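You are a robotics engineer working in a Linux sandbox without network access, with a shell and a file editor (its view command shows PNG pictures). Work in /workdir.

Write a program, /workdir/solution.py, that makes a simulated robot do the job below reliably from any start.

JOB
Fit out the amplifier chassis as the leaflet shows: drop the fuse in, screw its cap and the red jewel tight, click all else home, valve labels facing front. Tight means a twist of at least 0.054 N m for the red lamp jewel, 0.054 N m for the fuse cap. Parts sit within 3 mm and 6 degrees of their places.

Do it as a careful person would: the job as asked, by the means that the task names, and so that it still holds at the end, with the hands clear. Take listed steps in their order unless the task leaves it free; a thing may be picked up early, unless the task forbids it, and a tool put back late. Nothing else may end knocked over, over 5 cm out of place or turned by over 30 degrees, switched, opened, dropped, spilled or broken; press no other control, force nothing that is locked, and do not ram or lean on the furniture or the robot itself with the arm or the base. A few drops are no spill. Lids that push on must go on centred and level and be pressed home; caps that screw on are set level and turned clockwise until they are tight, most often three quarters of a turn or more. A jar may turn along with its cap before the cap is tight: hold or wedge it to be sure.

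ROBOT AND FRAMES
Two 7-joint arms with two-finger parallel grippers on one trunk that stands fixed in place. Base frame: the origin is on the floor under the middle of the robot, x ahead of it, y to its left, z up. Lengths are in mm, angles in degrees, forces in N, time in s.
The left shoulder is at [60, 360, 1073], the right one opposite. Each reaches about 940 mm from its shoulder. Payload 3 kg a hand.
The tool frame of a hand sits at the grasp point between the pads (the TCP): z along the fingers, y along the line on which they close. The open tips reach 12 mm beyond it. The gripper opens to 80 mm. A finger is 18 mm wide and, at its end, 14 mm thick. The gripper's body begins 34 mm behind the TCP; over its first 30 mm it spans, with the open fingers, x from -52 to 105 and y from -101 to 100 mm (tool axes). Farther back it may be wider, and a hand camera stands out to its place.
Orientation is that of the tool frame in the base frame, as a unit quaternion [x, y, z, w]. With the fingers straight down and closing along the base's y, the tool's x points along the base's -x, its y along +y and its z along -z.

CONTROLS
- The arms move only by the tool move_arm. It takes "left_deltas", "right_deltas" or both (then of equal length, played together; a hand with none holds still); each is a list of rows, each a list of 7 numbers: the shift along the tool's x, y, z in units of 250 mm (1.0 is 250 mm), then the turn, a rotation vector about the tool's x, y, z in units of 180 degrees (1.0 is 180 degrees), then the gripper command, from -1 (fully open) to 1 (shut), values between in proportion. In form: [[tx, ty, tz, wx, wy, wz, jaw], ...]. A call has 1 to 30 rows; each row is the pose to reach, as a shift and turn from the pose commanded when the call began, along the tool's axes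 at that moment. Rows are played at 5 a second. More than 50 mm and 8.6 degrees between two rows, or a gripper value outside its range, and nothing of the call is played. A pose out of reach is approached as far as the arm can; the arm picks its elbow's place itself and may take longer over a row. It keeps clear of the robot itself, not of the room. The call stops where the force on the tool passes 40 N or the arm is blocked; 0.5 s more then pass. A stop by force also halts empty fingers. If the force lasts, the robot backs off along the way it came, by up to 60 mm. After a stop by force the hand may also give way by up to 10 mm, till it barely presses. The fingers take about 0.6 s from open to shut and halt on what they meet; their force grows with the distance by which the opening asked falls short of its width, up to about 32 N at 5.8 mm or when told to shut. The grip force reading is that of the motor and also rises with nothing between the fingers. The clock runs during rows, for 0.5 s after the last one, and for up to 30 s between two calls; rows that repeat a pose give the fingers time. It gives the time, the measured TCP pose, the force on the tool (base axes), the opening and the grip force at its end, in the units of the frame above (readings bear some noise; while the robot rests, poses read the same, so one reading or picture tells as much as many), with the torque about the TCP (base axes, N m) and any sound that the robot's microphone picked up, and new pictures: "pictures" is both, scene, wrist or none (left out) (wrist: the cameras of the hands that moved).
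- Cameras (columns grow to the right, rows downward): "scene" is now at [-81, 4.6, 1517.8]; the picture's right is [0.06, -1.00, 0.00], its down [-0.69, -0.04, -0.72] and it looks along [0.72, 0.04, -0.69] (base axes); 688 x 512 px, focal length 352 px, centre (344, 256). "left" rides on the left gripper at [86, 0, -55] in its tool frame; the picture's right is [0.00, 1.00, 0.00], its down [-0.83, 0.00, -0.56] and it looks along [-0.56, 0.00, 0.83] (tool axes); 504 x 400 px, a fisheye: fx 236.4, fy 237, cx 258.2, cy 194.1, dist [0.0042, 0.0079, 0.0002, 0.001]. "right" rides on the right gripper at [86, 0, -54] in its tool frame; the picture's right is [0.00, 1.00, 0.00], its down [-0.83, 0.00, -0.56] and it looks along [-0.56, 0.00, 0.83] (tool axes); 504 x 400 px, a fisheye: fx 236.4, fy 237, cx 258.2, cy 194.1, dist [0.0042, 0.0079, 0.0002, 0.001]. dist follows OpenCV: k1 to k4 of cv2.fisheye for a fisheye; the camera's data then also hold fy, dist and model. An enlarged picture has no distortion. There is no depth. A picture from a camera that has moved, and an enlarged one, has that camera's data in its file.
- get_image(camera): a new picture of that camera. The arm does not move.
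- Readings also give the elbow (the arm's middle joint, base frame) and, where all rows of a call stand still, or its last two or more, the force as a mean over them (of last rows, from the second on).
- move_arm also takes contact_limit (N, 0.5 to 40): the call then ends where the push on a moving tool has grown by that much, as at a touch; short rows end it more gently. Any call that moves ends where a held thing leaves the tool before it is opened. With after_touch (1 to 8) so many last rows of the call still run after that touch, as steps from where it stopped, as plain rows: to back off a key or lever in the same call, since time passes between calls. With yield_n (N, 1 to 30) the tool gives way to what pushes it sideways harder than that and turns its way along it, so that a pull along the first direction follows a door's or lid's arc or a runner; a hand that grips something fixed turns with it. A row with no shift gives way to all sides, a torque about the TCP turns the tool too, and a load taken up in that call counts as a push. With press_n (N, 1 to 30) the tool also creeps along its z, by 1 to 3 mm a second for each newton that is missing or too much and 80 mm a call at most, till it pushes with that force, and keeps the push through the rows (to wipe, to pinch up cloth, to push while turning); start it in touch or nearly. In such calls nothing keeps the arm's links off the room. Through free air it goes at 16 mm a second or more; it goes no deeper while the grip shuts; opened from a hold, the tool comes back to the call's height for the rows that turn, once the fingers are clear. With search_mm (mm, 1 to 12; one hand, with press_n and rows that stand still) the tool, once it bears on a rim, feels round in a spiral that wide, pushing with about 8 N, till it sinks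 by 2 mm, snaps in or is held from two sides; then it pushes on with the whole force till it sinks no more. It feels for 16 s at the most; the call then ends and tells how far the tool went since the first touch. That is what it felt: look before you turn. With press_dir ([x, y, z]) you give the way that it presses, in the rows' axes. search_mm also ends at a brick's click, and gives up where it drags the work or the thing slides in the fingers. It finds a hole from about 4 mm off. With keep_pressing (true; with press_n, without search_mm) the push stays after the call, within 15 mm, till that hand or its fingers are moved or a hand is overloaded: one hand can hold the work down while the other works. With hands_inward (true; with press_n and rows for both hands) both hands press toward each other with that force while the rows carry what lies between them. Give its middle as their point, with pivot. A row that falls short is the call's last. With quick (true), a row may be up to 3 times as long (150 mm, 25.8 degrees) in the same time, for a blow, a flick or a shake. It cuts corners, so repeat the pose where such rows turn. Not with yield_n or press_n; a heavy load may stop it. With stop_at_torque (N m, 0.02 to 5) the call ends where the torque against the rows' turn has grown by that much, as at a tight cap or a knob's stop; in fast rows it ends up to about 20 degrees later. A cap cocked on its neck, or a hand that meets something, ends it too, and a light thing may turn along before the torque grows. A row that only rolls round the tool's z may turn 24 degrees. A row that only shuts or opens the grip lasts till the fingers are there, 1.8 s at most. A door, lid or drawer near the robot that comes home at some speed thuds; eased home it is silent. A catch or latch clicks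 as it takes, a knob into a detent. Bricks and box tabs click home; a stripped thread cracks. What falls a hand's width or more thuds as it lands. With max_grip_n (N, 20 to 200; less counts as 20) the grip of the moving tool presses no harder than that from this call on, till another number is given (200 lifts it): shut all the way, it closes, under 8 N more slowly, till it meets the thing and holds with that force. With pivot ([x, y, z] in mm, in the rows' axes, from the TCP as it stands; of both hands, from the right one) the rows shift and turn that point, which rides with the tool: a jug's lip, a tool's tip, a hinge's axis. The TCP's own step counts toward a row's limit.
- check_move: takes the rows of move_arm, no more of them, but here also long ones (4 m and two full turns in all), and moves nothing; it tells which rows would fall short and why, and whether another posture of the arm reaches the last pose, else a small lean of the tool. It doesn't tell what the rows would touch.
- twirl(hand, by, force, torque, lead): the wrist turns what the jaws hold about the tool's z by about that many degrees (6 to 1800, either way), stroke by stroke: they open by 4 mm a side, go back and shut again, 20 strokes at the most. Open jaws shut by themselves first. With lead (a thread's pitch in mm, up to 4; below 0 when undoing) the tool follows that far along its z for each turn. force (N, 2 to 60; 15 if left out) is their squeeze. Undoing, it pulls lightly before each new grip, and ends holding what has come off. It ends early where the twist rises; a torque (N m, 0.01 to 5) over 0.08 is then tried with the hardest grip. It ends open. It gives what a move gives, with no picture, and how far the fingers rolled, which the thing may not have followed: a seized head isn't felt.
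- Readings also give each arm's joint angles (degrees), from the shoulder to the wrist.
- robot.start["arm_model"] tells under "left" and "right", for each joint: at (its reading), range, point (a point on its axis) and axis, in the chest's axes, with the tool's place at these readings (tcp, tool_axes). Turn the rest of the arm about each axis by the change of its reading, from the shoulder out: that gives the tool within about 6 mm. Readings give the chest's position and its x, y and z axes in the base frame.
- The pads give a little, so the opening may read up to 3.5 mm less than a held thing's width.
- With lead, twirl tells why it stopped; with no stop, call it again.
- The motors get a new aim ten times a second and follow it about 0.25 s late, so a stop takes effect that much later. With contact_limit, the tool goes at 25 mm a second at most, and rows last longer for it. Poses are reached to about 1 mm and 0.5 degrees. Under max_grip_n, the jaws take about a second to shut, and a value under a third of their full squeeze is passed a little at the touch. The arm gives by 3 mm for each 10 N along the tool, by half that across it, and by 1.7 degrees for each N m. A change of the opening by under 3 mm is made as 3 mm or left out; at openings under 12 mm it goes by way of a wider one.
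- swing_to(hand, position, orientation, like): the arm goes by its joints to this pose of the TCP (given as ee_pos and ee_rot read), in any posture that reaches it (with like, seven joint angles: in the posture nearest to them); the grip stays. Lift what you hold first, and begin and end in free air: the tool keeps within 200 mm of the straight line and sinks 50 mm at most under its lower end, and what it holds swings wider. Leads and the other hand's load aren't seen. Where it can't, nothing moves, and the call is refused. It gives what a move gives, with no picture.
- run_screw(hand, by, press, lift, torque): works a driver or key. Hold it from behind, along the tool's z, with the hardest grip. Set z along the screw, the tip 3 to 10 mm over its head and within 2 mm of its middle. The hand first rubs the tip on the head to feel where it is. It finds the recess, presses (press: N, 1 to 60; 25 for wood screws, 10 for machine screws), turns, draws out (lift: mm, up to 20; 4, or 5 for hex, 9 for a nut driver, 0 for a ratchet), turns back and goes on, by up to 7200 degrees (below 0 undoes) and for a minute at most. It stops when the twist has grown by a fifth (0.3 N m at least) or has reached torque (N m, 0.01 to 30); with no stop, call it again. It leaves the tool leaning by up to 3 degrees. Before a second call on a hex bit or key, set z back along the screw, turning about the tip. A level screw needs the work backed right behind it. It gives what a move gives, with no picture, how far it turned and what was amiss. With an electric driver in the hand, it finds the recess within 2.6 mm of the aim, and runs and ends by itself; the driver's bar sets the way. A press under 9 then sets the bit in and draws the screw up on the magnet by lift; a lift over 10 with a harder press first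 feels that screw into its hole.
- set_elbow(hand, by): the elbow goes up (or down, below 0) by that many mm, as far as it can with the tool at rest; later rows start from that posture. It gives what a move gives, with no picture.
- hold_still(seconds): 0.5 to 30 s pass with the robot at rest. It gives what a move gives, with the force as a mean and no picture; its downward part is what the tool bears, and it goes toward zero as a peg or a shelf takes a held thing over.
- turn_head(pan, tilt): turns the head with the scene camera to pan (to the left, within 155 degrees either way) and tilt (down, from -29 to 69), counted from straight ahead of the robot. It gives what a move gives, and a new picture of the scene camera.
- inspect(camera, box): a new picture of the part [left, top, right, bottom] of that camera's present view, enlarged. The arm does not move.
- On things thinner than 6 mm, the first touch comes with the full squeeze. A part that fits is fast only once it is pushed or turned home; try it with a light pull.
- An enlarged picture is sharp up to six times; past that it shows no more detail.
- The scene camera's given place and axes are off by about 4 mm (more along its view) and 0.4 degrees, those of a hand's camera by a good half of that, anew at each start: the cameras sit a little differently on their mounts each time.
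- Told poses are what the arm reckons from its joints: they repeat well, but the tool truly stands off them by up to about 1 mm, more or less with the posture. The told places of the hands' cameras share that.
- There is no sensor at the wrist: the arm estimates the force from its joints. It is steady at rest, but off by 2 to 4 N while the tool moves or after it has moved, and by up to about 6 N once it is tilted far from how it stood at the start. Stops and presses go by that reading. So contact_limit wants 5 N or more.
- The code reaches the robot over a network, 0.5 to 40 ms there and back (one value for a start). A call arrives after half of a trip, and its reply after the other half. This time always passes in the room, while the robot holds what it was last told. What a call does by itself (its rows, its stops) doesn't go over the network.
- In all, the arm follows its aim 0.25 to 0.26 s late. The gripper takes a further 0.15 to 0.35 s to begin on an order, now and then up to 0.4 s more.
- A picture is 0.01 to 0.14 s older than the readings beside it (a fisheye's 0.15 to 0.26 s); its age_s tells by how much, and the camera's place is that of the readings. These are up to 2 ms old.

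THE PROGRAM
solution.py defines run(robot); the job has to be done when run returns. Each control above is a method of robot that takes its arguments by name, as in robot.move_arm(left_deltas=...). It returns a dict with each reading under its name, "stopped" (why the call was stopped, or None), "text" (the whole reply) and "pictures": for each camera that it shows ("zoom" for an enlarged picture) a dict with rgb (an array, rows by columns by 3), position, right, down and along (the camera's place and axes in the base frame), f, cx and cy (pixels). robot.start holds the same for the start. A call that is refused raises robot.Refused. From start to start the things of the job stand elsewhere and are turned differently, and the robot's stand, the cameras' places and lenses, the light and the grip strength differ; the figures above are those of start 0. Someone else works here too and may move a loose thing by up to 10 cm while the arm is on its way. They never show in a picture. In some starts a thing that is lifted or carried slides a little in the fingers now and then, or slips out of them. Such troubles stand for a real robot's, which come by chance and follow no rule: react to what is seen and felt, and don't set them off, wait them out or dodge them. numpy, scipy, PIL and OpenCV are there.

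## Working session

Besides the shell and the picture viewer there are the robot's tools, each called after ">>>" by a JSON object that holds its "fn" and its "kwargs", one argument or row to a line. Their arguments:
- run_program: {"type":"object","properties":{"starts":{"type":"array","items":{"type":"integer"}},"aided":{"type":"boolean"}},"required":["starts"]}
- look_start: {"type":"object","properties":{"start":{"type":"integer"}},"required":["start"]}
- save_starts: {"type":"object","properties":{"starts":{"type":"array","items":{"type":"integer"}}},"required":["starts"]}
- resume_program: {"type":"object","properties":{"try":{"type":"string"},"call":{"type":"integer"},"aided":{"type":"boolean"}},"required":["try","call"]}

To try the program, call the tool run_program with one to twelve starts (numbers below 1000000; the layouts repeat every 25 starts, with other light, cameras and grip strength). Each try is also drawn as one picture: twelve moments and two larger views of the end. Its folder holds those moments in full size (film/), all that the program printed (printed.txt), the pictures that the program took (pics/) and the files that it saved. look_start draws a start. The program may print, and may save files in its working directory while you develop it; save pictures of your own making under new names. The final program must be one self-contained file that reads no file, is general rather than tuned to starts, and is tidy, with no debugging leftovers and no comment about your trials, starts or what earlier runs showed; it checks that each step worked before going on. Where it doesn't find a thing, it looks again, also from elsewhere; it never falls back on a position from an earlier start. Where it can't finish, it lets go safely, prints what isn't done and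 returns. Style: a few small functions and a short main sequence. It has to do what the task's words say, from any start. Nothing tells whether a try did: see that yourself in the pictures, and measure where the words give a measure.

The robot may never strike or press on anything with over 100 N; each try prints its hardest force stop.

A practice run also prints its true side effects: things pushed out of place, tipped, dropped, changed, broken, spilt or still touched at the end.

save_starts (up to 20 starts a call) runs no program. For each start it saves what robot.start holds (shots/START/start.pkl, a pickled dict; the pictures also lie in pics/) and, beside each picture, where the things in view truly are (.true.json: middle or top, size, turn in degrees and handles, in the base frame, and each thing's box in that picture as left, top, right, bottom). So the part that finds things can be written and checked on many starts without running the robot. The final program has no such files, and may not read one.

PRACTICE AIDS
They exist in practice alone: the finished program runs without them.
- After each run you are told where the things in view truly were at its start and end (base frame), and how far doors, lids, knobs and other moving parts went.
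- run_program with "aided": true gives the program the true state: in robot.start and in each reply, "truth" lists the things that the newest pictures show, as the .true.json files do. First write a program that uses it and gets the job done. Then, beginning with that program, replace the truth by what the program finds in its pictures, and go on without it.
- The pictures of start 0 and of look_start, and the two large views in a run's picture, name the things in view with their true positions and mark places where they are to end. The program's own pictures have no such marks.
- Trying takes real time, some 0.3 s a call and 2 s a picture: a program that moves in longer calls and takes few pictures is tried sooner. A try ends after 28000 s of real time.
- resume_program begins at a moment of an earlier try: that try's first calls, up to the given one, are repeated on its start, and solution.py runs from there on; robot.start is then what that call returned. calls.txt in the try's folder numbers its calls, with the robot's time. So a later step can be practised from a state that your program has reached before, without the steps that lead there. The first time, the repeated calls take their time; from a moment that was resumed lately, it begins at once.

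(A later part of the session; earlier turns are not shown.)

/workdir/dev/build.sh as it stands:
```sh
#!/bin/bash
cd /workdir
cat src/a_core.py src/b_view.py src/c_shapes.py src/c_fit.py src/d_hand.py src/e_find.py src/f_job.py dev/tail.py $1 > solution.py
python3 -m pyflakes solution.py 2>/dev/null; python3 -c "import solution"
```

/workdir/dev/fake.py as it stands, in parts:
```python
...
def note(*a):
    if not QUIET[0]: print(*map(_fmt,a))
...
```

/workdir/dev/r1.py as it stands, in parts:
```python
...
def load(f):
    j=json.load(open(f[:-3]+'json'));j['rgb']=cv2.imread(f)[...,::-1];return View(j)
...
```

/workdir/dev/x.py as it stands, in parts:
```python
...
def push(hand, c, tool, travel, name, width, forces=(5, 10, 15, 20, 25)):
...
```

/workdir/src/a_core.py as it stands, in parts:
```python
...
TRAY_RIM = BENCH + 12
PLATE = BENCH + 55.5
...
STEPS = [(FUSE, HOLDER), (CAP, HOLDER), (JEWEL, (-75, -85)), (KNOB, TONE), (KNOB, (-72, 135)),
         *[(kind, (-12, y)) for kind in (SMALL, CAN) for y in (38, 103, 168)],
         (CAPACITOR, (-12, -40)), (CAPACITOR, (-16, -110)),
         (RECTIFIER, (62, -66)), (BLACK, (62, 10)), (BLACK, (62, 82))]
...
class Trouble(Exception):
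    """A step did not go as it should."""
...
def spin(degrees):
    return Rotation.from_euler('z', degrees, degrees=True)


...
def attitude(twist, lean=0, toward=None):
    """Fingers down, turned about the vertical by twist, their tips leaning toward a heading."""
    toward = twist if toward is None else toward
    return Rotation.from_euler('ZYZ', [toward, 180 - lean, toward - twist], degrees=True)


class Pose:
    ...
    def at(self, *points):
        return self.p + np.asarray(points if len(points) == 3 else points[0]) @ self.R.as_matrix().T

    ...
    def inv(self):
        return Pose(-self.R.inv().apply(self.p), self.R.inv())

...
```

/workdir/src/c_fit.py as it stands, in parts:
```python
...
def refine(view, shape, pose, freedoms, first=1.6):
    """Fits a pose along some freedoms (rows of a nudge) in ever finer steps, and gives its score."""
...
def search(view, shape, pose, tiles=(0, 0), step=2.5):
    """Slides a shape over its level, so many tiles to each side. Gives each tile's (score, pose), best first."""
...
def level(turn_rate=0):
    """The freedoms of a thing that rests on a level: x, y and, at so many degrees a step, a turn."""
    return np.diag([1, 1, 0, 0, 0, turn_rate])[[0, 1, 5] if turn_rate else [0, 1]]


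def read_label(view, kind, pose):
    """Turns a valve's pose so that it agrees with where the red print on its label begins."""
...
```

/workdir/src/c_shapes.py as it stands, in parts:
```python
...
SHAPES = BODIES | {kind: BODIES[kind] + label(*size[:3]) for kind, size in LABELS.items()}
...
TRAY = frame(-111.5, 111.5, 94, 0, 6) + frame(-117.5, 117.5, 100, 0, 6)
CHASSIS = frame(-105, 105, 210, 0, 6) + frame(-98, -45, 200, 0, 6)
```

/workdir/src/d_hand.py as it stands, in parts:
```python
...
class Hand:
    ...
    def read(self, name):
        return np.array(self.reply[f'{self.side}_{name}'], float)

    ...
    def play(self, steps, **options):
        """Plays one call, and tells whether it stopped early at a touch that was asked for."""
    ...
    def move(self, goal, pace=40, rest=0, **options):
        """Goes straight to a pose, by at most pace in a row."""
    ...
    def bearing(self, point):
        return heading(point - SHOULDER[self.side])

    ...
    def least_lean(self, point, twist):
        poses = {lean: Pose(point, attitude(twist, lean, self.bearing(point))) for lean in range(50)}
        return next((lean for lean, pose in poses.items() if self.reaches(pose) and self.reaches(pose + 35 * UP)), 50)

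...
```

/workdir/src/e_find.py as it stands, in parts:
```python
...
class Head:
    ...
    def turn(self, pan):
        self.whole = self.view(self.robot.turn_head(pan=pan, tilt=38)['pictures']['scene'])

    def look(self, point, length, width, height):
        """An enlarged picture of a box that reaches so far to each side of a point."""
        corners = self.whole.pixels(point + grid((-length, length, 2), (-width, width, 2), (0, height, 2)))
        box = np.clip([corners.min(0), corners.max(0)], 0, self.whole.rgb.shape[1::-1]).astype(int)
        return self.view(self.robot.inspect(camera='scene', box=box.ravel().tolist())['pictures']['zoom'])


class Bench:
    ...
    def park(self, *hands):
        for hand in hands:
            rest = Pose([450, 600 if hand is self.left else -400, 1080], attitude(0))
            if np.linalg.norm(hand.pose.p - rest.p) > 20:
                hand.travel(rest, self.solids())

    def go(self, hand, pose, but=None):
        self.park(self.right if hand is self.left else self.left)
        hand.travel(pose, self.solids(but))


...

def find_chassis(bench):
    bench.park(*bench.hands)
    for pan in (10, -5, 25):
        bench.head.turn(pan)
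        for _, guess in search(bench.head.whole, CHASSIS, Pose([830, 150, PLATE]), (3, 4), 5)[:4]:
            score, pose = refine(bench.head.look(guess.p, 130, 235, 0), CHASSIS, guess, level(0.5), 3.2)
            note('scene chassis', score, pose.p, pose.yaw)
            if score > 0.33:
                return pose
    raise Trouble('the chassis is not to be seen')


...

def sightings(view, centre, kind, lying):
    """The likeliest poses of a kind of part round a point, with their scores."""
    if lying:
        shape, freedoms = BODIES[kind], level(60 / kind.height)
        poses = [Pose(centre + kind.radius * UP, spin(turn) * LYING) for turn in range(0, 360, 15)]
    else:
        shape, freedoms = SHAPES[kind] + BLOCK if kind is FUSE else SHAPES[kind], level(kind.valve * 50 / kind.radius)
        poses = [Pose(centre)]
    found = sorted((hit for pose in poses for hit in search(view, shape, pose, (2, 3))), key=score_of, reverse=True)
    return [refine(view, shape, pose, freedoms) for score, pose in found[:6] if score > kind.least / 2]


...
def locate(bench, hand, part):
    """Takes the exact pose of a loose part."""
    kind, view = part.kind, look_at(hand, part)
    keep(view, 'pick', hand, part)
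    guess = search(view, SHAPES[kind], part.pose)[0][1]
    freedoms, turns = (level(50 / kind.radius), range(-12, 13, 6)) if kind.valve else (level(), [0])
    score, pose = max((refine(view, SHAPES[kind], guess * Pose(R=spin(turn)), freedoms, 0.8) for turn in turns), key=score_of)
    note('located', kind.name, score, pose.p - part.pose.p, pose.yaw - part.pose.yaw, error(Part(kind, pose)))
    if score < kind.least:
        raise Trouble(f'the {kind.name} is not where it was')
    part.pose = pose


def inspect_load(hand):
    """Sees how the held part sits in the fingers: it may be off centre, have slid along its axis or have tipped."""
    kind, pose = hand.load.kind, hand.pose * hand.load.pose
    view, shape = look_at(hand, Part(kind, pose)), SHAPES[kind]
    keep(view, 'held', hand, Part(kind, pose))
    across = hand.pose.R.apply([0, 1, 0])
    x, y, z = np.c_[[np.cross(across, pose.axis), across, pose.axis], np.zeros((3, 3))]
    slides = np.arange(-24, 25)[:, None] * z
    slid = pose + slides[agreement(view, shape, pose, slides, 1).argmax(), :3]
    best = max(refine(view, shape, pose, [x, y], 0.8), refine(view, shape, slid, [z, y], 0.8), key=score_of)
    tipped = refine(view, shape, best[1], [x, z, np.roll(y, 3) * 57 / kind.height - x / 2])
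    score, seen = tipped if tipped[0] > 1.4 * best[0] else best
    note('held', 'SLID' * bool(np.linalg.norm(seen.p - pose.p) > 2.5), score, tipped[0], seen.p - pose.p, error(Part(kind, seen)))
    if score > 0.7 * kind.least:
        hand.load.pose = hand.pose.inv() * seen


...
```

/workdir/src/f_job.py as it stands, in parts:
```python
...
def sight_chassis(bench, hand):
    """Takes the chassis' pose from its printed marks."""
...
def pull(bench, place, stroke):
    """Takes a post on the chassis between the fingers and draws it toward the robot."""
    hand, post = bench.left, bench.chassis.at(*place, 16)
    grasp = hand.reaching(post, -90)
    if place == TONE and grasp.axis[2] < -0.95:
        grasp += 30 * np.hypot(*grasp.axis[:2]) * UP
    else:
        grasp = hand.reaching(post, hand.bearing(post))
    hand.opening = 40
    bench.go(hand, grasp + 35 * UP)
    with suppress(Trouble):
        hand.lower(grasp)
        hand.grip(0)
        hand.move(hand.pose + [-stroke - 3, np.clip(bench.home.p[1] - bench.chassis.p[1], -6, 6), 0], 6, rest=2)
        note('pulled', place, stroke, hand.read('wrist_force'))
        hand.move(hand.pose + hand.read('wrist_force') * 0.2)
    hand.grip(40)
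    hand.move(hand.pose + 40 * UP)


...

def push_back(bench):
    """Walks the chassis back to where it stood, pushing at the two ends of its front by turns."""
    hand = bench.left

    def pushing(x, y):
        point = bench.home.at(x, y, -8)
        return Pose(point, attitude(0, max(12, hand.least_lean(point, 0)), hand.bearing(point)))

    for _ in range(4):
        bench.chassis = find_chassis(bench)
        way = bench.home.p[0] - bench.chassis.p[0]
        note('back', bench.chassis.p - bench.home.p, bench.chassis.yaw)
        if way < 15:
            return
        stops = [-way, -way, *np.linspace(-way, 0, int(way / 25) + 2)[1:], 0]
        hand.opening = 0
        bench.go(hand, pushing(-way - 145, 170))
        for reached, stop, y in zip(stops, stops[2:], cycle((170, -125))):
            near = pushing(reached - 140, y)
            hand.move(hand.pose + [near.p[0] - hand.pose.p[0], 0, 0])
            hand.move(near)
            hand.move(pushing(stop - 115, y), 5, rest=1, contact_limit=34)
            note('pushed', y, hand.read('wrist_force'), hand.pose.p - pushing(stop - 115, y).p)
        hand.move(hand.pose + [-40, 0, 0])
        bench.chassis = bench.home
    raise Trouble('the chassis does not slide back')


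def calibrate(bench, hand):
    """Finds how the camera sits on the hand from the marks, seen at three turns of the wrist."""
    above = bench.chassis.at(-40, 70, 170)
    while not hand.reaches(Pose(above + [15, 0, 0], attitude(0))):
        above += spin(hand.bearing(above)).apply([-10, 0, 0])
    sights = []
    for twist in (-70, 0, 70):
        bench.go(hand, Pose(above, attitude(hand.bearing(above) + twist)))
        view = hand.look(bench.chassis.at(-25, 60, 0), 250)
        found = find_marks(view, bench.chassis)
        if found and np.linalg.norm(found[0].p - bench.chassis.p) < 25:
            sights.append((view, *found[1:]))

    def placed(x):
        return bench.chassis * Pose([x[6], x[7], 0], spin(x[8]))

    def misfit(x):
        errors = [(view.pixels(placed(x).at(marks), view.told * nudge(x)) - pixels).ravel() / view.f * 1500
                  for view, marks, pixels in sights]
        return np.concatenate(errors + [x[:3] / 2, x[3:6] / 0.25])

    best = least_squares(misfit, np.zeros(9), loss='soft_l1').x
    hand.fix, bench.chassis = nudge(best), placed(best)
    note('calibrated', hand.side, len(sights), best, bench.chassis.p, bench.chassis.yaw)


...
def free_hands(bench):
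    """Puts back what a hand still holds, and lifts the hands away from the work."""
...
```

View /workdir/dev/a.png

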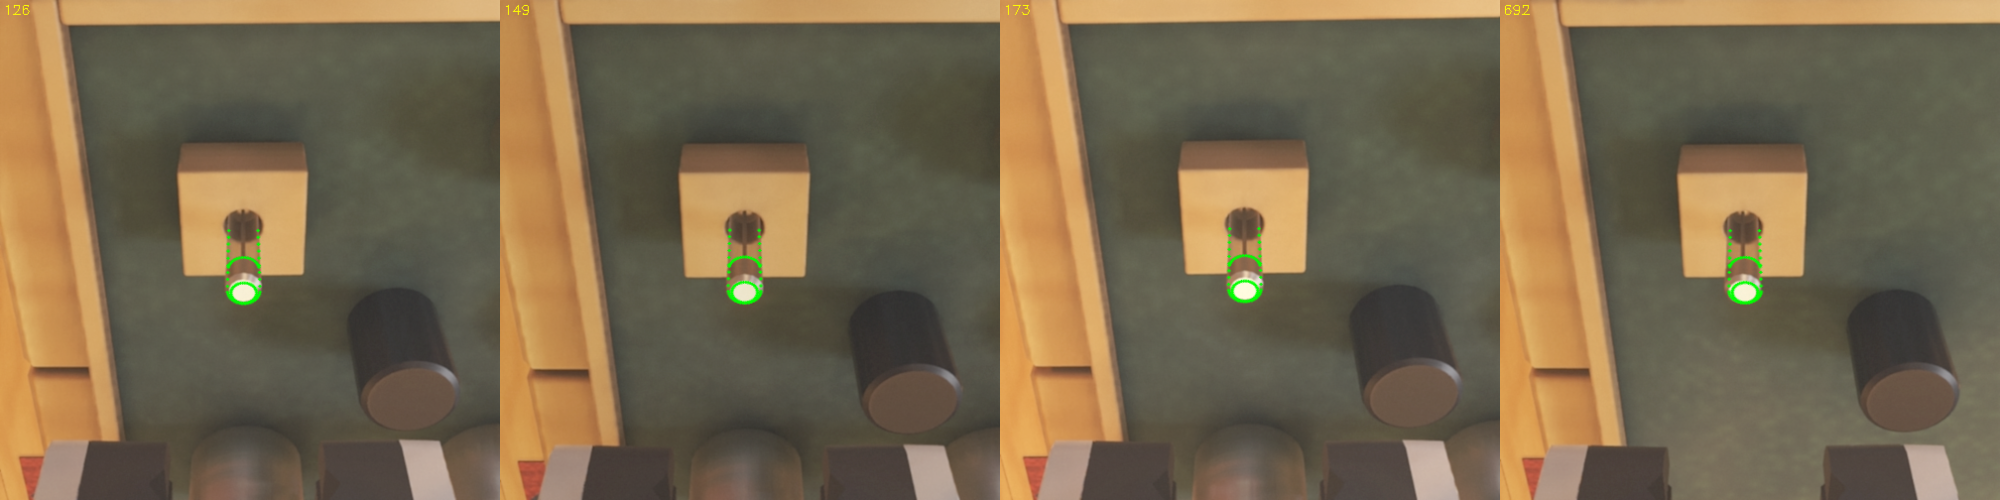

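```bash
cd /workdir; cp -r src old/src_v3; python3 - <<'EOF'
def sub(p,a,b):
    s=open(p).read();assert s.count(a)==1,(p,a[:50],s.count(a));open(p,'w').write(s.replace(a,b))
def between(p,a,b,new):
    s=open(p).read();i=s.index(a);j=s.index(b,i+1);open(p,'w').write(s[:i]+new+s[j:])
between('src/e_find.py','def find_chassis','def sightings','''def find_frame(view, shape, point, tiles, turns):
    """The best (score, pose) of a flat outline, so many tiles of 80 mm round a point."""
    hits = [hit for turn in turns for hit in search(view, shape, Pose(point, spin(turn)), tiles, 5)]
    best = sorted(hits, key=score_of, reverse=True)[:6]
    return max((refine(view, shape, pose, level(0.5), 3.2) for _, pose in best), key=score_of)


def find_chassis(bench):
    bench.park(*bench.hands)
    for pan in (10, -5, 25):
        bench.head.turn(pan)
        guess = find_frame(bench.head.whole, CHASSIS, [830, 180, PLATE], (3, 3), (-4, 0, 4))[1].p
        score, pose = find_frame(bench.head.look(guess, 180, 260, 0), CHASSIS, guess, (1, 1), (-4, 0, 4))
        note('scene chassis', score, pose.p, pose.yaw, guess)
        if score > 0.38:
            return pose
    raise Trouble('the chassis is not to be seen')


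def find_tray(bench):
    guess = np.r_[bench.home.at(-90, -340, 0)[:2], TRAY_RIM]
    score, pose = find_frame(bench.head.look(guess, 240, 230, 0), TRAY, guess, (1, 1), (-10, 0, 10))
    note('tray', score, pose.p, pose.yaw)
    return pose if score > 0.25 else None


''')
between('src/e_find.py',"    guess = search(view, SHAPES[kind], part.pose)[0][1]","    note('located'",'''    guesses = part.pose, search(view, SHAPES[kind], part.pose)[0][1]
    score, pose = max((refine(view, SHAPES[kind], guess, level()) for guess in guesses), key=score_of)
    if kind.valve:
        pose = read_label(view, kind, pose)
''')
sub('src/e_find.py',"""    score, seen = tipped if tipped[0] > 1.4 * best[0] else best
""","""    score, seen = tipped if tipped[0] > 1.4 * best[0] else best
    if kind.valve:
        seen = read_label(view, kind, seen)
""")
between('src/f_job.py','def push_back','def calibrate','''def push(bench, end, stroke):
    """Pushes slowly at one end of the chassis' front with shut fingers."""
    hand, point = bench.left, bench.chassis.at(-118, end, -14)
    lean = max(25, hand.least_lean(point + [stroke, 0, 0], 0))
    touch = Pose(point, attitude(0, lean, hand.bearing(point)))
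    hand.opening = 0
    bench.go(hand, touch + [-22, 0, 0])
    hand.move(touch + [stroke + 7, 0, 3], 1.6, contact_limit=35)
    note('pushed', end, stroke, lean, hand.read('wrist_force'), hand.pose.p - touch.p)
    hand.move(hand.pose + [-35, 0, 0], 10)


def push_back(bench):
    """Walks the chassis back to where it stood, pushing at the two ends of its front by turns."""
    for _ in range(20):
        sight_chassis(bench, bench.left)
        note('back', bench.chassis.p - bench.home.p, bench.chassis.yaw)
        (lead, _), (lag, end) = sorted(((bench.home.at(0, y, 0) - bench.chassis.at(0, y, 0))[0], y) for y in (165, -120))
        if lag < 8:
            return
        push(bench, end, min(lag, lag - lead + 20))
    raise Trouble('the chassis does not slide back')


''')
sub('src/f_job.py',"-6, 6), 0], 6, rest=2)","-6, 6), 0], 2.5, rest=2)")
EOF
cat > dev/only_back.py <<'EOF'

def dev_run(robot):
    bench = Bench(robot)
    bench.chassis = find_chassis(bench)
    bench.home = Pose([921.6, 175.2, PLATE], spin(-.4))
    bench.fitted = list(STEPS)
    push_back(bench)
    free_hands(bench)
EOF
dev/build.sh dev/only_back.py; sed -n '806,813p' runs/022_start5/calls.txt
```

```text
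806 1253.1 s inspect
807 1254.9 s move_arm
808 1256.6 s move_arm
809 1257.7 s move_arm
810 1258.7 s turn_head
811 1259.2 s inspect
812 1261.0 s move_arm
813 1262.9 s move_arm
```

>>> {"fn": "resume_program", "kwargs": {
  "try": "022_start5",
  "call": 809,
  "aided": true
}}

```text
start 5: the program ran to its end; ended at 1583 s after 175 calls; force stops 16, the hardest at 60 N; side effects: kit chassis was pushed out of place; picture: runs/024_start5/film.png
truly, at the start (base frame, mm): small valve middle [728.0, 590.0, 776.0], turned -92.0 degrees; small valve middle [726.0, 528.0, 776.0], turned -92.0 degrees; small valve middle [724.0, 466.0, 776.0], turned -92.0 degrees; black based valve middle [813.0, 587.0, 802.0], turned -92.0 degrees; black based valve middle [811.0, 525.0, 802.0], turned -92.0 degrees; rectifier valve middle [809.0, 463.0, 808.0], turned -92.0 degrees; screening can middle [776.0, -125.0, 776.0], turned -91.0 degrees; screening can middle [775.0, -189.0, 776.0], turned -91.0 degrees; screening can middle [773.0, -253.0, 776.0], turned -91.0 degrees; blue smoothing capacitor middle [842.0, -150.0, 777.0], turned -91.0 degrees; blue smoothing capacitor middle [841.0, -230.0, 777.0], turned -91.0 degrees; amplifier knob middle [683.0, -119.0, 754.0], turned -91.0 degrees; amplifier knob middle [727.0, -166.0, 754.0], turned -91.0 degrees; red lamp jewel middle [679.0, -191.0, 758.0], turned -91.0 degrees; fuse cap middle [726.0, -218.0, 758.0], turned -91.0 degrees; chassis parts tray middle [767.0, -189.0, 749.0], turned -91.0 degrees
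truly, at the end (base frame, mm): small valve middle [822.0, 342.0, 824.0], turned -93.0 degrees; small valve middle [818.0, 277.0, 824.0], turned -93.0 degrees; black based valve middle [891.0, 252.0, 850.0], turned -92.0 degrees; black based valve middle [887.0, 180.0, 850.0], turned -96.0 degrees; rectifier valve middle [883.0, 105.0, 857.0], turned -91.0 degrees; screening can middle [814.0, 213.0, 827.0], turned -127.0 degrees; screening can middle [818.0, 277.0, 827.0], turned -94.0 degrees; screening can middle [822.0, 342.0, 827.0], turned -95.0 degrees; blue smoothing capacitor middle [810.0, 135.0, 827.0], turned -94.0 degrees; blue smoothing capacitor middle [802.0, 65.0, 827.0], turned -94.0 degrees; amplifier knob middle [756.0, 246.0, 806.0], turned -95.0 degrees; amplifier knob middle [760.0, 313.0, 806.0], turned -63.0 degrees; red lamp jewel middle [745.0, 93.0, 810.0], turned -95.0 degrees; fuse cap middle [747.0, 10.0, 819.0], turned -94.0 degrees; amplifier chassis middle [824.0, 174.0, 803.0], turned -93.0 degrees; chassis parts tray middle [767.0, -189.0, 749.0], turned -91.0 degrees
CRASH dev_run
    push_back(bench)
    ~~~~~~~~~^^^^^^^
  File "solution.py", line 847, in push_back
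    raise Trouble('the chassis does not slide back')
<run_path>.Trouble: the chassis does not slide back
```

```bash
cd /workdir; cut -c1-190 runs/024_start5/notes.txt | head -75
```

```text
#6 scene chassis 0.57 [743.2 166.8 795.5] 0.80 [742.3 169.9 795.5]
#11 back [-182.7 5.4 0] 0.88
#16    > move_arm stopped in row 20 (left hand): the force on the tool passed its limit at 40 N (the readings are from after the stop)
#16 pushed 165 26.38 25 [-2.5 -1.8 0.2] [-1.9 -0.5 0.8]
#21 back [-182.4 5 0] 0.77
#24    > move_arm stopped in row 20 (left hand): the force on the tool passed its limit at 60 N (the readings are from after the stop)
#24 pushed 165 25.83 25 [0.6 -1.7 -1.4] [-1.4 0.9 -0.4]
#29 back [-182.1 5.3 0] 0.61
#34 pushed 165 25.03 25 [-21.8 1.4 3] [31.6 1.1 4.1]
#38 back [-161.7 5.8 0] -4.63
#42    > move_arm stopped in row 22 (left hand): the force on the tool passed its limit at 45 N (the readings are from after the stop)
#42 pushed -120 41.01 25 [-0.1 -2 0.3] [0.3 -0.4 0.8]
#45 back [-161.8 5.2 0] -4.43
#49    > move_arm stopped in row 23 (left hand): the force on the tool passed its limit at 40 N (the readings are from after the stop)
#49 pushed -120 40.01 25 [-0.4 0.3 1] [0.5 -0.4 0.5]
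#52 back [-161.6 5.6 0] -4.40
#54    > move_arm stopped in row 23 (left hand): the force on the tool passed its limit at 52 N (the readings are from after the stop)
#54 pushed -120 39.87 25 [-2.3 -0.5 -0.3] [1.2 -1.4 0.5]
#59 back [-160.7 5.1 0] -4.26
#63 pushed -120 39.17 25 [1.9 -1 0] [1.1 0.5 1.6]
#67 back [-159.5 4.9 0] -3.88
#72 pushed -120 37.31 25 [-32.6 -3.2 4.8] [42.2 -2.4 6.5]
#78 back [-129.3 4 0] 2.88
#82 pushed 165 36.29 25 [-0.3 0.2 -1.1] [0.5 0.3 1.6]
#87 back [-126.9 4.7 0] 2.32
#90    > move_arm stopped in row 19 (left hand): the force on the tool passed its limit at 40 N (the readings are from after the stop)
#90 pushed 165 33.51 25 [0.5 0.3 0.8] [-2.7 0 0.6]
#94 back [-126.9 4.8 0] 2.23
#98    > move_arm stopped in row 21 (left hand): the force on the tool passed its limit at 40 N (the readings are from after the stop)
#98 pushed 165 33.09 25 [-0.7 -0.5 0] [-2.2 0.6 0.5]
#103 back [-126.3 4.8 0] 2.10
#107    > move_arm stopped in row 24 (left hand): the force on the tool passed its limit at 42 N (the readings are from after the stop)
#107 pushed 165 32.41 25 [-2.1 -1 -0.1] [3.7 1.7 1.8]
#112 back [-122.8 5.2 0] 1.12
#114    > move_arm stopped in row 20 (left hand): the force on the tool passed its limit at 52 N (the readings are from after the stop)
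#114 pushed 165 27.57 25 [-0.9 0.6 -0.1] [-1.7 0.9 1.8]
#118 back [-122.5 5.3 0] 0.94
#122    > move_arm stopped in row 21 (left hand): the force on the tool passed its limit at 40 N (the readings are from after the stop)
#122 pushed 165 26.67 25 [-0.9 0 -0.8] [-0.7 1 1.1]
#127 back [-121.7 5.7 0] 0.67
#132 pushed 165 25.33 25 [-16.8 2.8 4.6] [33.9 1.6 5.8]
#136 back [-99.8 5.9 0] -4.88
#140    > move_arm stopped in row 22 (left hand): the force on the tool passed its limit at 50 N (the readings are from after the stop)
#140 pushed -120 42.26 25 [-0.9 0.5 0.9] [0.4 -0.5 0.9]
#145 back [-100.2 5.6 0] -4.67
#149    > move_arm stopped in row 23 (left hand): the force on the tool passed its limit at 45 N (the readings are from after the stop)
#149 pushed -120 41.24 25 [-2.3 1.3 1.5] [1.7 -1.2 1.2]
#154 back [-98.8 5.3 0] -4.40
#158    > move_arm stopped in row 22 (left hand): the force on the tool passed its limit at 42 N (the readings are from after the stop)
#158 pushed -120 39.89 25 [-2.3 0.9 2] [2.2 -1.3 1]
#163 back [-98 4.4 0] -4.14
#167    > move_arm stopped in row 22 (left hand): the force on the tool passed its limit at 40 N (the readings are from after the stop)
#167 pushed -120 38.58 25 [0.7 -0.2 0.4] [1.1 -1.1 0.4]
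#172 back [-97.3 4.7 0] -3.98
#174 pushed -120 37.79 25 [-0.2 -1.5 0.3] [1.4 -0.1 1]
#175 Traceback (most recent call last):
  File "solution.py", line 1159, in run
    try: (globals().get('dev_run') or _run)(_Spy(robot))
         ~~~~~~~~~~~~~~~~~~~~~~~~~~~~~~~~~~^^^^^^^^^^^^^
  File "solution.py", line 1169, in dev_run
    push_back(bench)
    ~~~~~~~~~^^^^^^^
  File "solution.py", line 847, in push_back
    raise Trouble('the chassis does not slide back')
<run_path>.Trouble: the chassis does not slide back

#175 real time 332.30 cpu 10.55
```

```bash
cd /workdir; cat > dev/push2.py <<'EOF'

def dev_run(robot):
    bench = Bench(robot); hand = bench.left
    bench.chassis = find_chassis(bench); bench.fitted = list(STEPS)
    sight_chassis(bench, hand)
    for y, lean, slope, z in ((195, 25, 0, -14), (-200, 25, 0, -14), (195, 25, .7, -24), (-200, 25, .7, -24), (195, 5, 0, -14), (-200, 12, 0, -14)):
        point = bench.chassis.at(-105 - 32, y, z)
        start = Pose(point, attitude(0, max(lean, hand.least_lean(point + [40, 0, 0], 0)), hand.bearing(point)))
        hand.opening = 0
        bench.go(hand, start)
        hand.move(start + [30, 0, 0], 2, contact_limit=6)
        start = hand.pose
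        note('TRY', y, lean, slope, bench.chassis.inv().at(start.p), start.axis)
        for k in range(1, 13):
            rows = [Pose(start.R.inv().apply([1 * j, 0, 1 * j * slope])) for j in (1, 2)]
            stopped = hand.play(rows, contact_limit=40)
            note('   step', k, hand.pose.p - start.p, hand.read('wrist_force'), hand.read('wrist_torque') * 10)
            if stopped: break
        hand.move(hand.pose + [-30, 0, 0], 10)
        sight_chassis(bench, hand)
        note('chassis', bench.chassis.p, bench.chassis.yaw)
EOF
dev/build.sh dev/push2.py
```

```text
(no output)
```

>>> {"fn": "resume_program", "kwargs": {
  "try": "022_start5",
  "call": 809,
  "aided": true
}}

```text
start 5: the program ran to its end; ended at 1288 s after 29 calls; force stops 1, the hardest at 40 N; side effects: kit chassis was pushed out of place; picture: runs/025_start5/film.png
truly, at the start (base frame, mm): small valve middle [728.0, 590.0, 776.0], turned -92.0 degrees; small valve middle [726.0, 528.0, 776.0], turned -92.0 degrees; small valve middle [724.0, 466.0, 776.0], turned -92.0 degrees; black based valve middle [813.0, 587.0, 802.0], turned -92.0 degrees; black based valve middle [811.0, 525.0, 802.0], turned -92.0 degrees; rectifier valve middle [809.0, 463.0, 808.0], turned -92.0 degrees; screening can middle [776.0, -125.0, 776.0], turned -91.0 degrees; screening can middle [775.0, -189.0, 776.0], turned -91.0 degrees; screening can middle [773.0, -253.0, 776.0], turned -91.0 degrees; blue smoothing capacitor middle [842.0, -150.0, 777.0], turned -91.0 degrees; blue smoothing capacitor middle [841.0, -230.0, 777.0], turned -91.0 degrees; amplifier knob middle [683.0, -119.0, 754.0], turned -91.0 degrees; amplifier knob middle [727.0, -166.0, 754.0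], turned -91.0 degrees; red lamp jewel middle [679.0, -191.0, 758.0], turned -91.0 degrees; fuse cap middle [726.0, -218.0, 758.0], turned -91.0 degrees; chassis parts tray middle [767.0, -189.0, 749.0], turned -91.0 degrees
truly, at the end (base frame, mm): small valve middle [737.0, 278.0, 824.0], turned -91.0 degrees; black based valve middle [810.0, 256.0, 850.0], turned -90.0 degrees; black based valve middle [808.0, 184.0, 850.0], turned -94.0 degrees; rectifier valve middle [807.0, 108.0, 857.0], turned -89.0 degrees; screening can middle [735.0, 214.0, 827.0], turned -125.0 degrees; screening can middle [736.0, 279.0, 827.0], turned -92.0 degrees; screening can middle [738.0, 344.0, 827.0], turned -93.0 degrees; blue smoothing capacitor middle [733.0, 136.0, 827.0], turned -93.0 degrees; blue smoothing capacitor middle [728.0, 66.0, 827.0], turned -93.0 degrees; amplifier knob middle [676.0, 245.0, 806.0], turned -93.0 degrees; amplifier knob middle [677.0, 312.0, 806.0], turned -61.0 degrees; red lamp jewel middle [669.0, 92.0, 810.0], turned -93.0 degrees; fuse cap middle [674.0, 9.0, 819.0], turned -92.0 degrees; valve stand middle [771.0, 526.0, 751.0], turned -92.0 degrees; amplifier chassis middle [746.0, 175.0, 803.0], turned -91.0 degrees; hand microphone middle [534.0, 619.0, 774.0], turned 94.0 degrees
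CRASH se Trouble(stopped)
<run_path>.Trouble: stopped in row 3 (left hand): the force on the tool passed its limit at 40 N (the readings are from after the stop); the commanded pose is now the measured one
```

```bash
cd /workdir; d=$(ls -d runs/* | tail -1); echo $d; cut -c1-150 $d/notes.txt | head -100
```

```text
runs/025_start5
#6 scene chassis 0.56 [743.2 166.8 795.5] 0.80 [742.3 170.1 795.5]
#16 TRY 195 25 0 [-120.7 194.2 -13.6] [0.4 0 -0.9]
#17    step 1 [0.1 0.1 0] [-6.4 -2.5 2.4] [1.3 -0.6 2.8]
#18    step 2 [0.1 0.1 0] [-11.7 -3 3.9] [1.1 -0.2 3.1]
#19    step 3 [0.1 0.1 0.1] [-17.5 -2.2 5.2] [1.4 0.1 3.9]
#20    step 4 [0.2 0.1 0.1] [-22.8 -3.1 5.9] [1.3 0.3 4.4]
#21    step 5 [2.6 -0.5 -2.6] [-16.5 -1.3 0.6] [0.9 2.5 1.9]
#22    step 6 [4.7 0 -2.9] [-17.7 -1.1 -0.6] [-0.5 2.5 1.1]
#23    step 7 [7.8 -0.1 -2.1] [-16.8 -0.7 -1.3] [-0.9 3.7 0.6]
#24    step 8 [8.7 0.5 -2.7] [-17.7 -0.9 -1.4] [-0.1 4.4 0.3]
#25    step 9 [11.1 0.2 -2.9] [-19.1 0.6 0.4] [-2.1 2.9 -1]
#26    step 10 [13.5 0.2 -3.2] [-17.7 -0.4 0.3] [0.5 0.1 0.2]
#27    step 11 [15.6 0.5 -2.9] [-18.1 -1 0.1] [1.9 1.3 -0.5]
#28    step 12 [17.7 0.9 -2.8] [-19 0.1 -0.3] [1 2 -0.7]
#29    > move_arm stopped in row 3 (left hand): the force on the tool passed its limit at 40 N (the readings are from after the stop)
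#29 Traceback (most recent call last):
  File "solution.py", line 1159, in run
    try: (globals().get('dev_run') or _run)(_Spy(robot))
         ~~~~~~~~~~~~~~~~~~~~~~~~~~~~~~~~~~^^^^^^^^^^^^^
  File "solution.py", line 1181, in dev_run
    hand.move(hand.pose + [-30, 0, 0], 10)
    ~~~~~~~~~^^^^^^^^^^^^^^^^^^^^^^^^^^^^^
  File "solution.py", line 500, in move
    touched = self.play([way.share(s) for s in shares + [1] * (rest * last)], **options)
  File "solution.py", line 489, in play
    raise Trouble(stopped)
<run_path>.Trouble: stopped in row 3 (left hand): the force on the tool passed its limit at 40 N (the readings are from after the stop); the commanded

#29 real time 45.45 cpu 2.25
```

```bash
cd /workdir; ls runs/025_start5/film; python3 - <<'EOF'
import pickle,numpy as np
np.set_printoptions(precision=1,suppress=True)
for r in ('025_start5','023_start3'):
    L=pickle.load(open(f'runs/{r}/log.pkl','rb'))
    for n,name,kw,x in L[-4:]:
        print(n,name,x['time_s'],x['left_ee_pos'],x['left_wrist_force'],x['left_wrist_torque'],x['left_joint angles'],x['left_elbow'],x['left_opening'],x['stopped'] and x['stopped'][:30])
EOF
```

```text
00_1257s.png
01_1257s.png
02_1257s.png
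03_1261s.png
04_1261s.png
05_1261s.png
06_1261s.png
07_1261s.png
08_1261s.png
09_1288s.png
10_1288s.png
11_1288s.png
26 move_arm 1285.5 [628.4, 372.9, 778.7] [-17.7, -0.4, 0.3] [0.05, 0.01, 0.02] [-2.7, 33.9, 3.2, 134.3, 9.7, -13.0, -10.4] [305.2, 366.9, 1289.1] 0.0 None
27 move_arm 1286.4 [630.5, 373.2, 779.0] [-18.1, -1.0, 0.1] [0.19, 0.13, -0.05] [-2.6, 34.0, 3.2, 134.0, 9.7, -12.8, -10.4] [305.2, 366.9, 1289.1] 0.0 None
28 move_arm 1287.3 [632.6, 373.6, 779.1] [-19.0, 0.1, -0.3] [0.1, 0.2, -0.07] [-2.6, 34.1, 3.1, 133.6, 9.7, -12.4, -10.4] [305.2, 367.0, 1287.9] 0.0 None
29 move_arm 1288.2 [632.4, 373.4, 781.0] [0.5, -0.2, 0.2] [0.09, 0.11, 0.03] [-3.0, 34.0, 3.5, 134.1, 9.4, -13.5, -10.4] [305.0, 368.1, 1288.8] 7.8 stopped in row 3 (left hand): 
62 move_arm 75.9 [734.9, 360.6, 780.4] [-17.8, -0.2, -0.4] [-0.05, -0.01, -0.07] [10.5, 43.6, -10.1, 104.7, 15.8, 21.6, -10.5] [335.0, 323.9, 1246.2] 0.0 None
63 move_arm 77.0 [738.2, 360.1, 781.0] [-18.8, 0.1, -0.5] [0.04, 0.19, -0.24] [10.5, 43.9, -10.2, 103.9, 15.6, 22.3, -10.3] [336.2, 323.9, 1243.9] 0.0 None
64 move_arm 78.1 [742.2, 360.2, 783.0] [-17.5, 1.2, 0.6] [-0.02, 0.08, -0.21] [10.4, 44.2, -10.2, 103.0, 15.5, 22.8, -10.3] [337.1, 323.8, 1243.0] 0.0 None
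65 move_arm 79.0 [742.9, 361.8, 789.1] [0.3, 2.0, -0.2] [-0.15, -0.06, -0.09] [10.2, 43.4, -10.1, 103.6, 15.6, 22.4, -10.6] [334.1, 324.9, 1247.1] 9.7 stopped in row 2 (left hand): 
```

View /workdir/runs/025_start5/film.png

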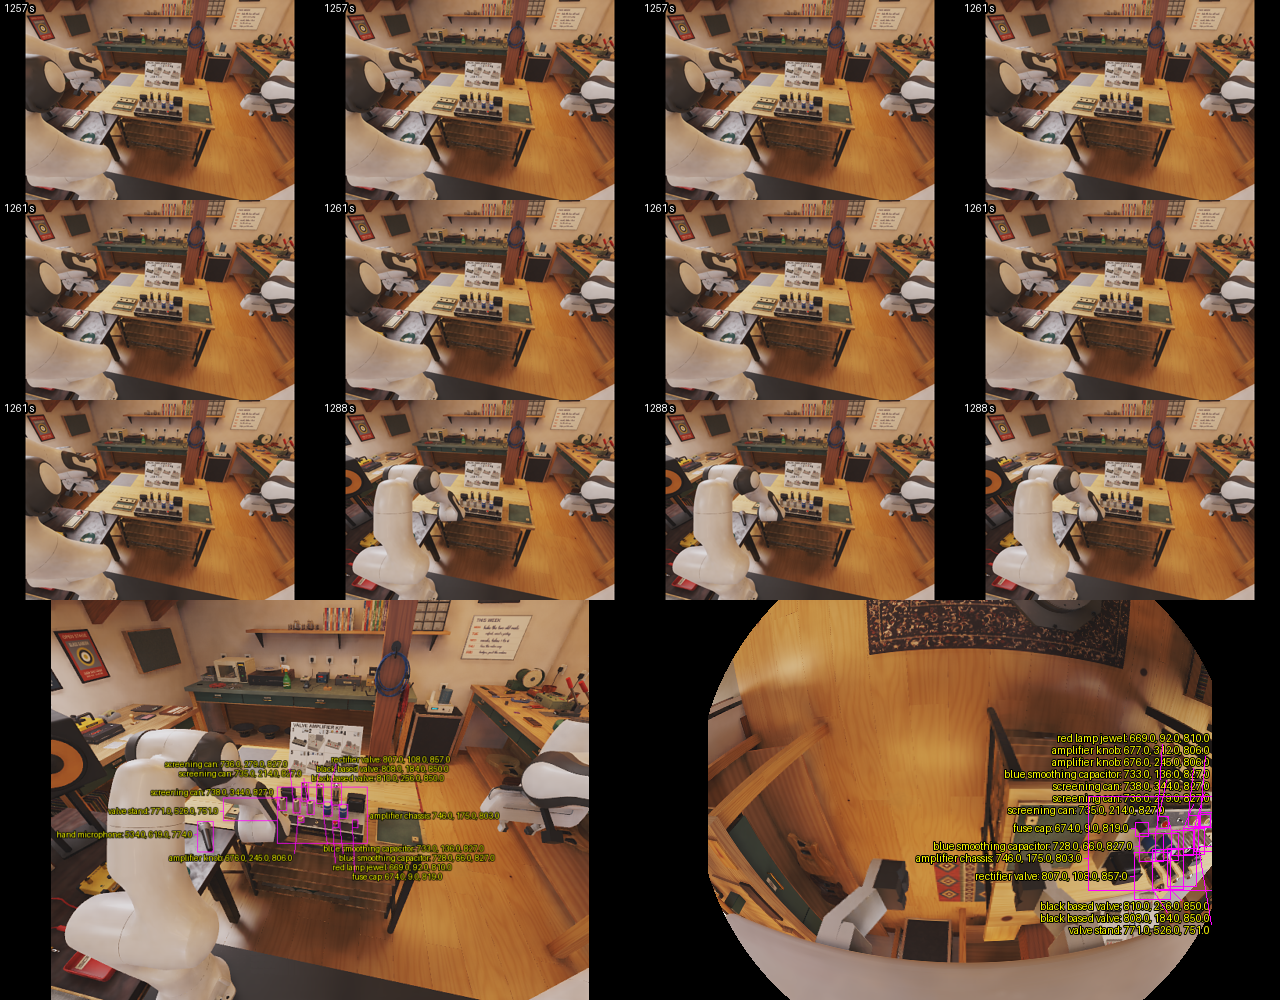

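```bash
cd /workdir; cat > dev/push2.py <<'EOF'

def dev_run(robot):
    bench = Bench(robot); hand = bench.left
    bench.chassis = find_chassis(bench); bench.fitted = list(STEPS)
    sight_chassis(bench, hand)
    for y, lean, slope, z, pace in ((180, 25, 0, -14, 1.6), (-110, 25, 0, -14, 1.6), (180, 25, 0, -14, 4), (-110, 25, 0, -14, 4), (180, 25, .3, -22, 2.5), (-110, 25, .3, -22, 2.5), (180, 25, 0, -14, 2.5), (-190, 25, 0, -14, 2.5)):
        point = bench.chassis.at(-118, y, z)
        touch = Pose(point, attitude(0, max(lean, hand.least_lean(point + [40, 0, 0], 0)), hand.bearing(point)))
        hand.opening = 16
        bench.go(hand, touch + [-20, 0, 0])
        hand.move(touch + [-4, 0, 0], 3, contact_limit=20)
        stopped = hand.move(touch + [32, 0, 32 * slope], pace, contact_limit=38)
        note('TRY', y, lean, slope, pace, stopped, hand.pose.p - touch.p, hand.read('wrist_force'), hand.read('opening'))
        with suppress(Trouble):
            hand.move(hand.pose + [-35, 0, 0], 10)
        note('    back', hand.pose.p - touch.p, hand.read('opening'))
        sight_chassis(bench, hand)
        note('chassis', bench.chassis.p, bench.chassis.yaw)
EOF
dev/build.sh dev/push2.py
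```

```text
(no output)
```

>>> {"fn": "resume_program", "kwargs": {
  "try": "022_start5",
  "call": 809,
  "aided": true
}}

```text
start 5: the program ran to its end; ended at 1399 s after 92 calls; force stops 2, the hardest at 75 N; side effects: kit chassis was pushed out of place; picture: runs/026_start5/film.png
truly, at the start (base frame, mm): small valve middle [728.0, 590.0, 776.0], turned -92.0 degrees; small valve middle [726.0, 528.0, 776.0], turned -92.0 degrees; small valve middle [724.0, 466.0, 776.0], turned -92.0 degrees; black based valve middle [813.0, 587.0, 802.0], turned -92.0 degrees; black based valve middle [811.0, 525.0, 802.0], turned -92.0 degrees; rectifier valve middle [809.0, 463.0, 808.0], turned -92.0 degrees; screening can middle [776.0, -125.0, 776.0], turned -91.0 degrees; screening can middle [775.0, -189.0, 776.0], turned -91.0 degrees; screening can middle [773.0, -253.0, 776.0], turned -91.0 degrees; blue smoothing capacitor middle [842.0, -150.0, 777.0], turned -91.0 degrees; blue smoothing capacitor middle [841.0, -230.0, 777.0], turned -91.0 degrees; amplifier knob middle [683.0, -119.0, 754.0], turned -91.0 degrees; amplifier knob middle [727.0, -166.0, 754.0], turned -91.0 degrees; red lamp jewel middle [679.0, -191.0, 758.0], turned -91.0 degrees; fuse cap middle [726.0, -218.0, 758.0], turned -91.0 degrees; chassis parts tray middle [767.0, -189.0, 749.0], turned -91.0 degrees
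truly, at the end (base frame, mm): small valve middle [815.0, 341.0, 824.0], turned -89.0 degrees; small valve middle [816.0, 276.0, 824.0], turned -89.0 degrees; black based valve middle [890.0, 256.0, 850.0], turned -88.0 degrees; black based valve middle [891.0, 184.0, 850.0], turned -92.0 degrees; rectifier valve middle [891.0, 108.0, 857.0], turned -87.0 degrees; screening can middle [816.0, 211.0, 827.0], turned -123.0 degrees; screening can middle [815.0, 276.0, 827.0], turned -91.0 degrees; screening can middle [815.0, 341.0, 827.0], turned -91.0 degrees; blue smoothing capacitor middle [817.0, 133.0, 827.0], turned -91.0 degrees; blue smoothing capacitor middle [814.0, 63.0, 827.0], turned -91.0 degrees; amplifier knob middle [756.0, 241.0, 806.0], turned -91.0 degrees; amplifier knob middle [755.0, 308.0, 806.0], turned -59.0 degrees; red lamp jewel middle [755.0, 88.0, 810.0], turned -91.0 degrees; fuse cap middle [763.0, 5.0, 819.0], turned -90.0 degrees; amplifier chassis middle [829.0, 174.0, 803.0], turned -89.0 degrees; valve stand middle [771.0, 526.0, 751.0], turned -92.0 degrees
```

```bash
cd /workdir; d=$(ls -d runs/* | tail -1); echo $d; cut -c1-150 $d/notes.txt | head -100
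```

```text
runs/026_start5
#6 scene chassis 0.57 [743.2 166.8 795.5] 0.80 [742.3 170.5 795.5]
#16 TRY 180 25 0 1.60 False [24.1 0.2 -3.1] [-21.6 -0.5 0.1] [16.4]
#17     back [-3.1 -0.1 -0.3] [16.7]
#22 chassis [753.4 180.3 795.5] -3.17
#27 TRY -110 25 0 1.60 False [20.6 -2.7 -4.4] [-26.6 -1.1 -0.3] [16.4]
#28    > move_arm stopped in row 3 (left hand): the force on the tool passed its limit at 75 N (the readings are from after the stop)
#28     back [20.5 0.2 -0.1] [16.7]
#33 chassis [768.6 180.2 795.5] 0.24
#38 TRY 180 25 0 4 True [18 0.5 -3.7] [3 -1.2 -0.4] [16.7]
#39     back [-17.4 -0 -3.8] [16.7]
#42 chassis [781.3 179.1 795.5] -3.16
#46 TRY -110 25 0 4 True [3.8 -2 -4.1] [0.7 -0.4 0.5] [16.7]
#47     back [-31.2 -2.1 -4.4] [16.7]
#51 chassis [784.9 178.9 795.5] -2.48
#57    > move_arm stopped in row 7 (left hand): the force on the tool passed its limit at 40 N (the readings are from after the stop)
#57 TRY 180 25 0.30 2.50 True [-1.3 -0.4 0.6] [0.9 0.3 0.1] [16.7]
#58     back [-36.1 -0.4 1.3] [16.7]
#61 chassis [786 179.1 795.5] -2.57
#65 TRY -110 25 0.30 2.50 False [21.1 -3.1 6.1] [-25.8 0 0.2] [16.4]
#66     back [-2.3 0.9 8.6] [16.7]
#71 chassis [802.1 178.9 795.5] 0.79
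#76 TRY 180 25 0 2.50 False [24.6 -0 -3.1] [-19.9 0.1 0.3] [16.4]
#77     back [-2.2 -0.2 -0.1] [16.7]
#80 chassis [817.5 179.1 795.5] -3.24
#85 TRY -190 25 0 2.50 False [23.7 -2.8 -2.8] [-19.8 -1 -1.1] [16.4]
#86     back [-3.2 0.3 -0.3] [16.7]
#92 chassis [830.3 178.8 795.5] 0.31
#92 real time 166.07 cpu 4.52
```

```bash
cd /workdir; cat > dev/push2.py <<'EOF'

def dev_run(robot):
    bench = Bench(robot); hand = bench.left
    bench.chassis = find_chassis(bench); bench.fitted = list(STEPS)
    sight_chassis(bench, hand)
    for k in range(20):
        y = 185 if bench.chassis.yaw > 0 else -190
        twist = (-30, 30)[k // 2 % 2]
        point = bench.chassis.at(-128, y + twist / 3, -14)
        touch = Pose(point, attitude(twist, max(25, hand.least_lean(point + [40, 0, 0], 0)), hand.bearing(point)))
        hand.opening = 16
        bench.go(hand, touch + [-18, 0, 0])
        hand.move(touch + [-4, 0, 0], 3, contact_limit=20)
        stopped = hand.move(touch + [24, 0, 0], 2.5, contact_limit=38)
        note('TRY', y, twist, stopped, hand.pose.p - touch.p, hand.read('wrist_force'))
        with suppress(Trouble):
            hand.move(hand.pose + [-35, 0, 0], 10)
        sight_chassis(bench, hand)
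        note('     chassis', bench.chassis.p, bench.chassis.yaw)
EOF
dev/build.sh dev/push2.py
```

```text
(no output)
```

>>> {"fn": "resume_program", "kwargs": {
  "try": "022_start5",
  "call": 809,
  "aided": true
}}

```text
start 5: the program ran to its end; ended at 1574 s after 225 calls; force stops 18, the hardest at 52 N; side effects: kit chassis was pushed out of place; picture: runs/027_start5/film.png
truly, at the start (base frame, mm): small valve middle [728.0, 590.0, 776.0], turned -92.0 degrees; small valve middle [726.0, 528.0, 776.0], turned -92.0 degrees; small valve middle [724.0, 466.0, 776.0], turned -92.0 degrees; black based valve middle [813.0, 587.0, 802.0], turned -92.0 degrees; black based valve middle [811.0, 525.0, 802.0], turned -92.0 degrees; rectifier valve middle [809.0, 463.0, 808.0], turned -92.0 degrees; screening can middle [776.0, -125.0, 776.0], turned -91.0 degrees; screening can middle [775.0, -189.0, 776.0], turned -91.0 degrees; screening can middle [773.0, -253.0, 776.0], turned -91.0 degrees; blue smoothing capacitor middle [842.0, -150.0, 777.0], turned -91.0 degrees; blue smoothing capacitor middle [841.0, -230.0, 777.0], turned -91.0 degrees; amplifier knob middle [683.0, -119.0, 754.0], turned -91.0 degrees; amplifier knob middle [727.0, -166.0, 754.0], turned -91.0 degrees; red lamp jewel middle [679.0, -191.0, 758.0], turned -91.0 degrees; fuse cap middle [726.0, -218.0, 758.0], turned -91.0 degrees; chassis parts tray middle [767.0, -189.0, 749.0], turned -91.0 degrees
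truly, at the end (base frame, mm): small valve middle [750.0, 341.0, 824.0], turned -89.0 degrees; small valve middle [752.0, 275.0, 824.0], turned -88.0 degrees; black based valve middle [827.0, 256.0, 850.0], turned -88.0 degrees; black based valve middle [828.0, 184.0, 850.0], turned -91.0 degrees; rectifier valve middle [830.0, 108.0, 857.0], turned -86.0 degrees; screening can middle [753.0, 211.0, 827.0], turned -123.0 degrees; screening can middle [752.0, 276.0, 827.0], turned -90.0 degrees; screening can middle [750.0, 341.0, 827.0], turned -90.0 degrees; blue smoothing capacitor middle [755.0, 133.0, 827.0], turned -90.0 degrees; blue smoothing capacitor middle [753.0, 63.0, 827.0], turned -90.0 degrees; amplifier knob middle [693.0, 239.0, 806.0], turned -90.0 degrees; amplifier knob middle [691.0, 306.0, 806.0], turned -58.0 degrees; red lamp jewel middle [693.0, 86.0, 810.0], turned -90.0 degrees; fuse cap middle [702.0, 3.0, 819.0], turned -89.0 degrees; amplifier chassis middle [766.0, 173.0, 803.0], turned -89.0 degrees; valve stand middle [771.0, 526.0, 751.0], turned -92.0 degrees
```

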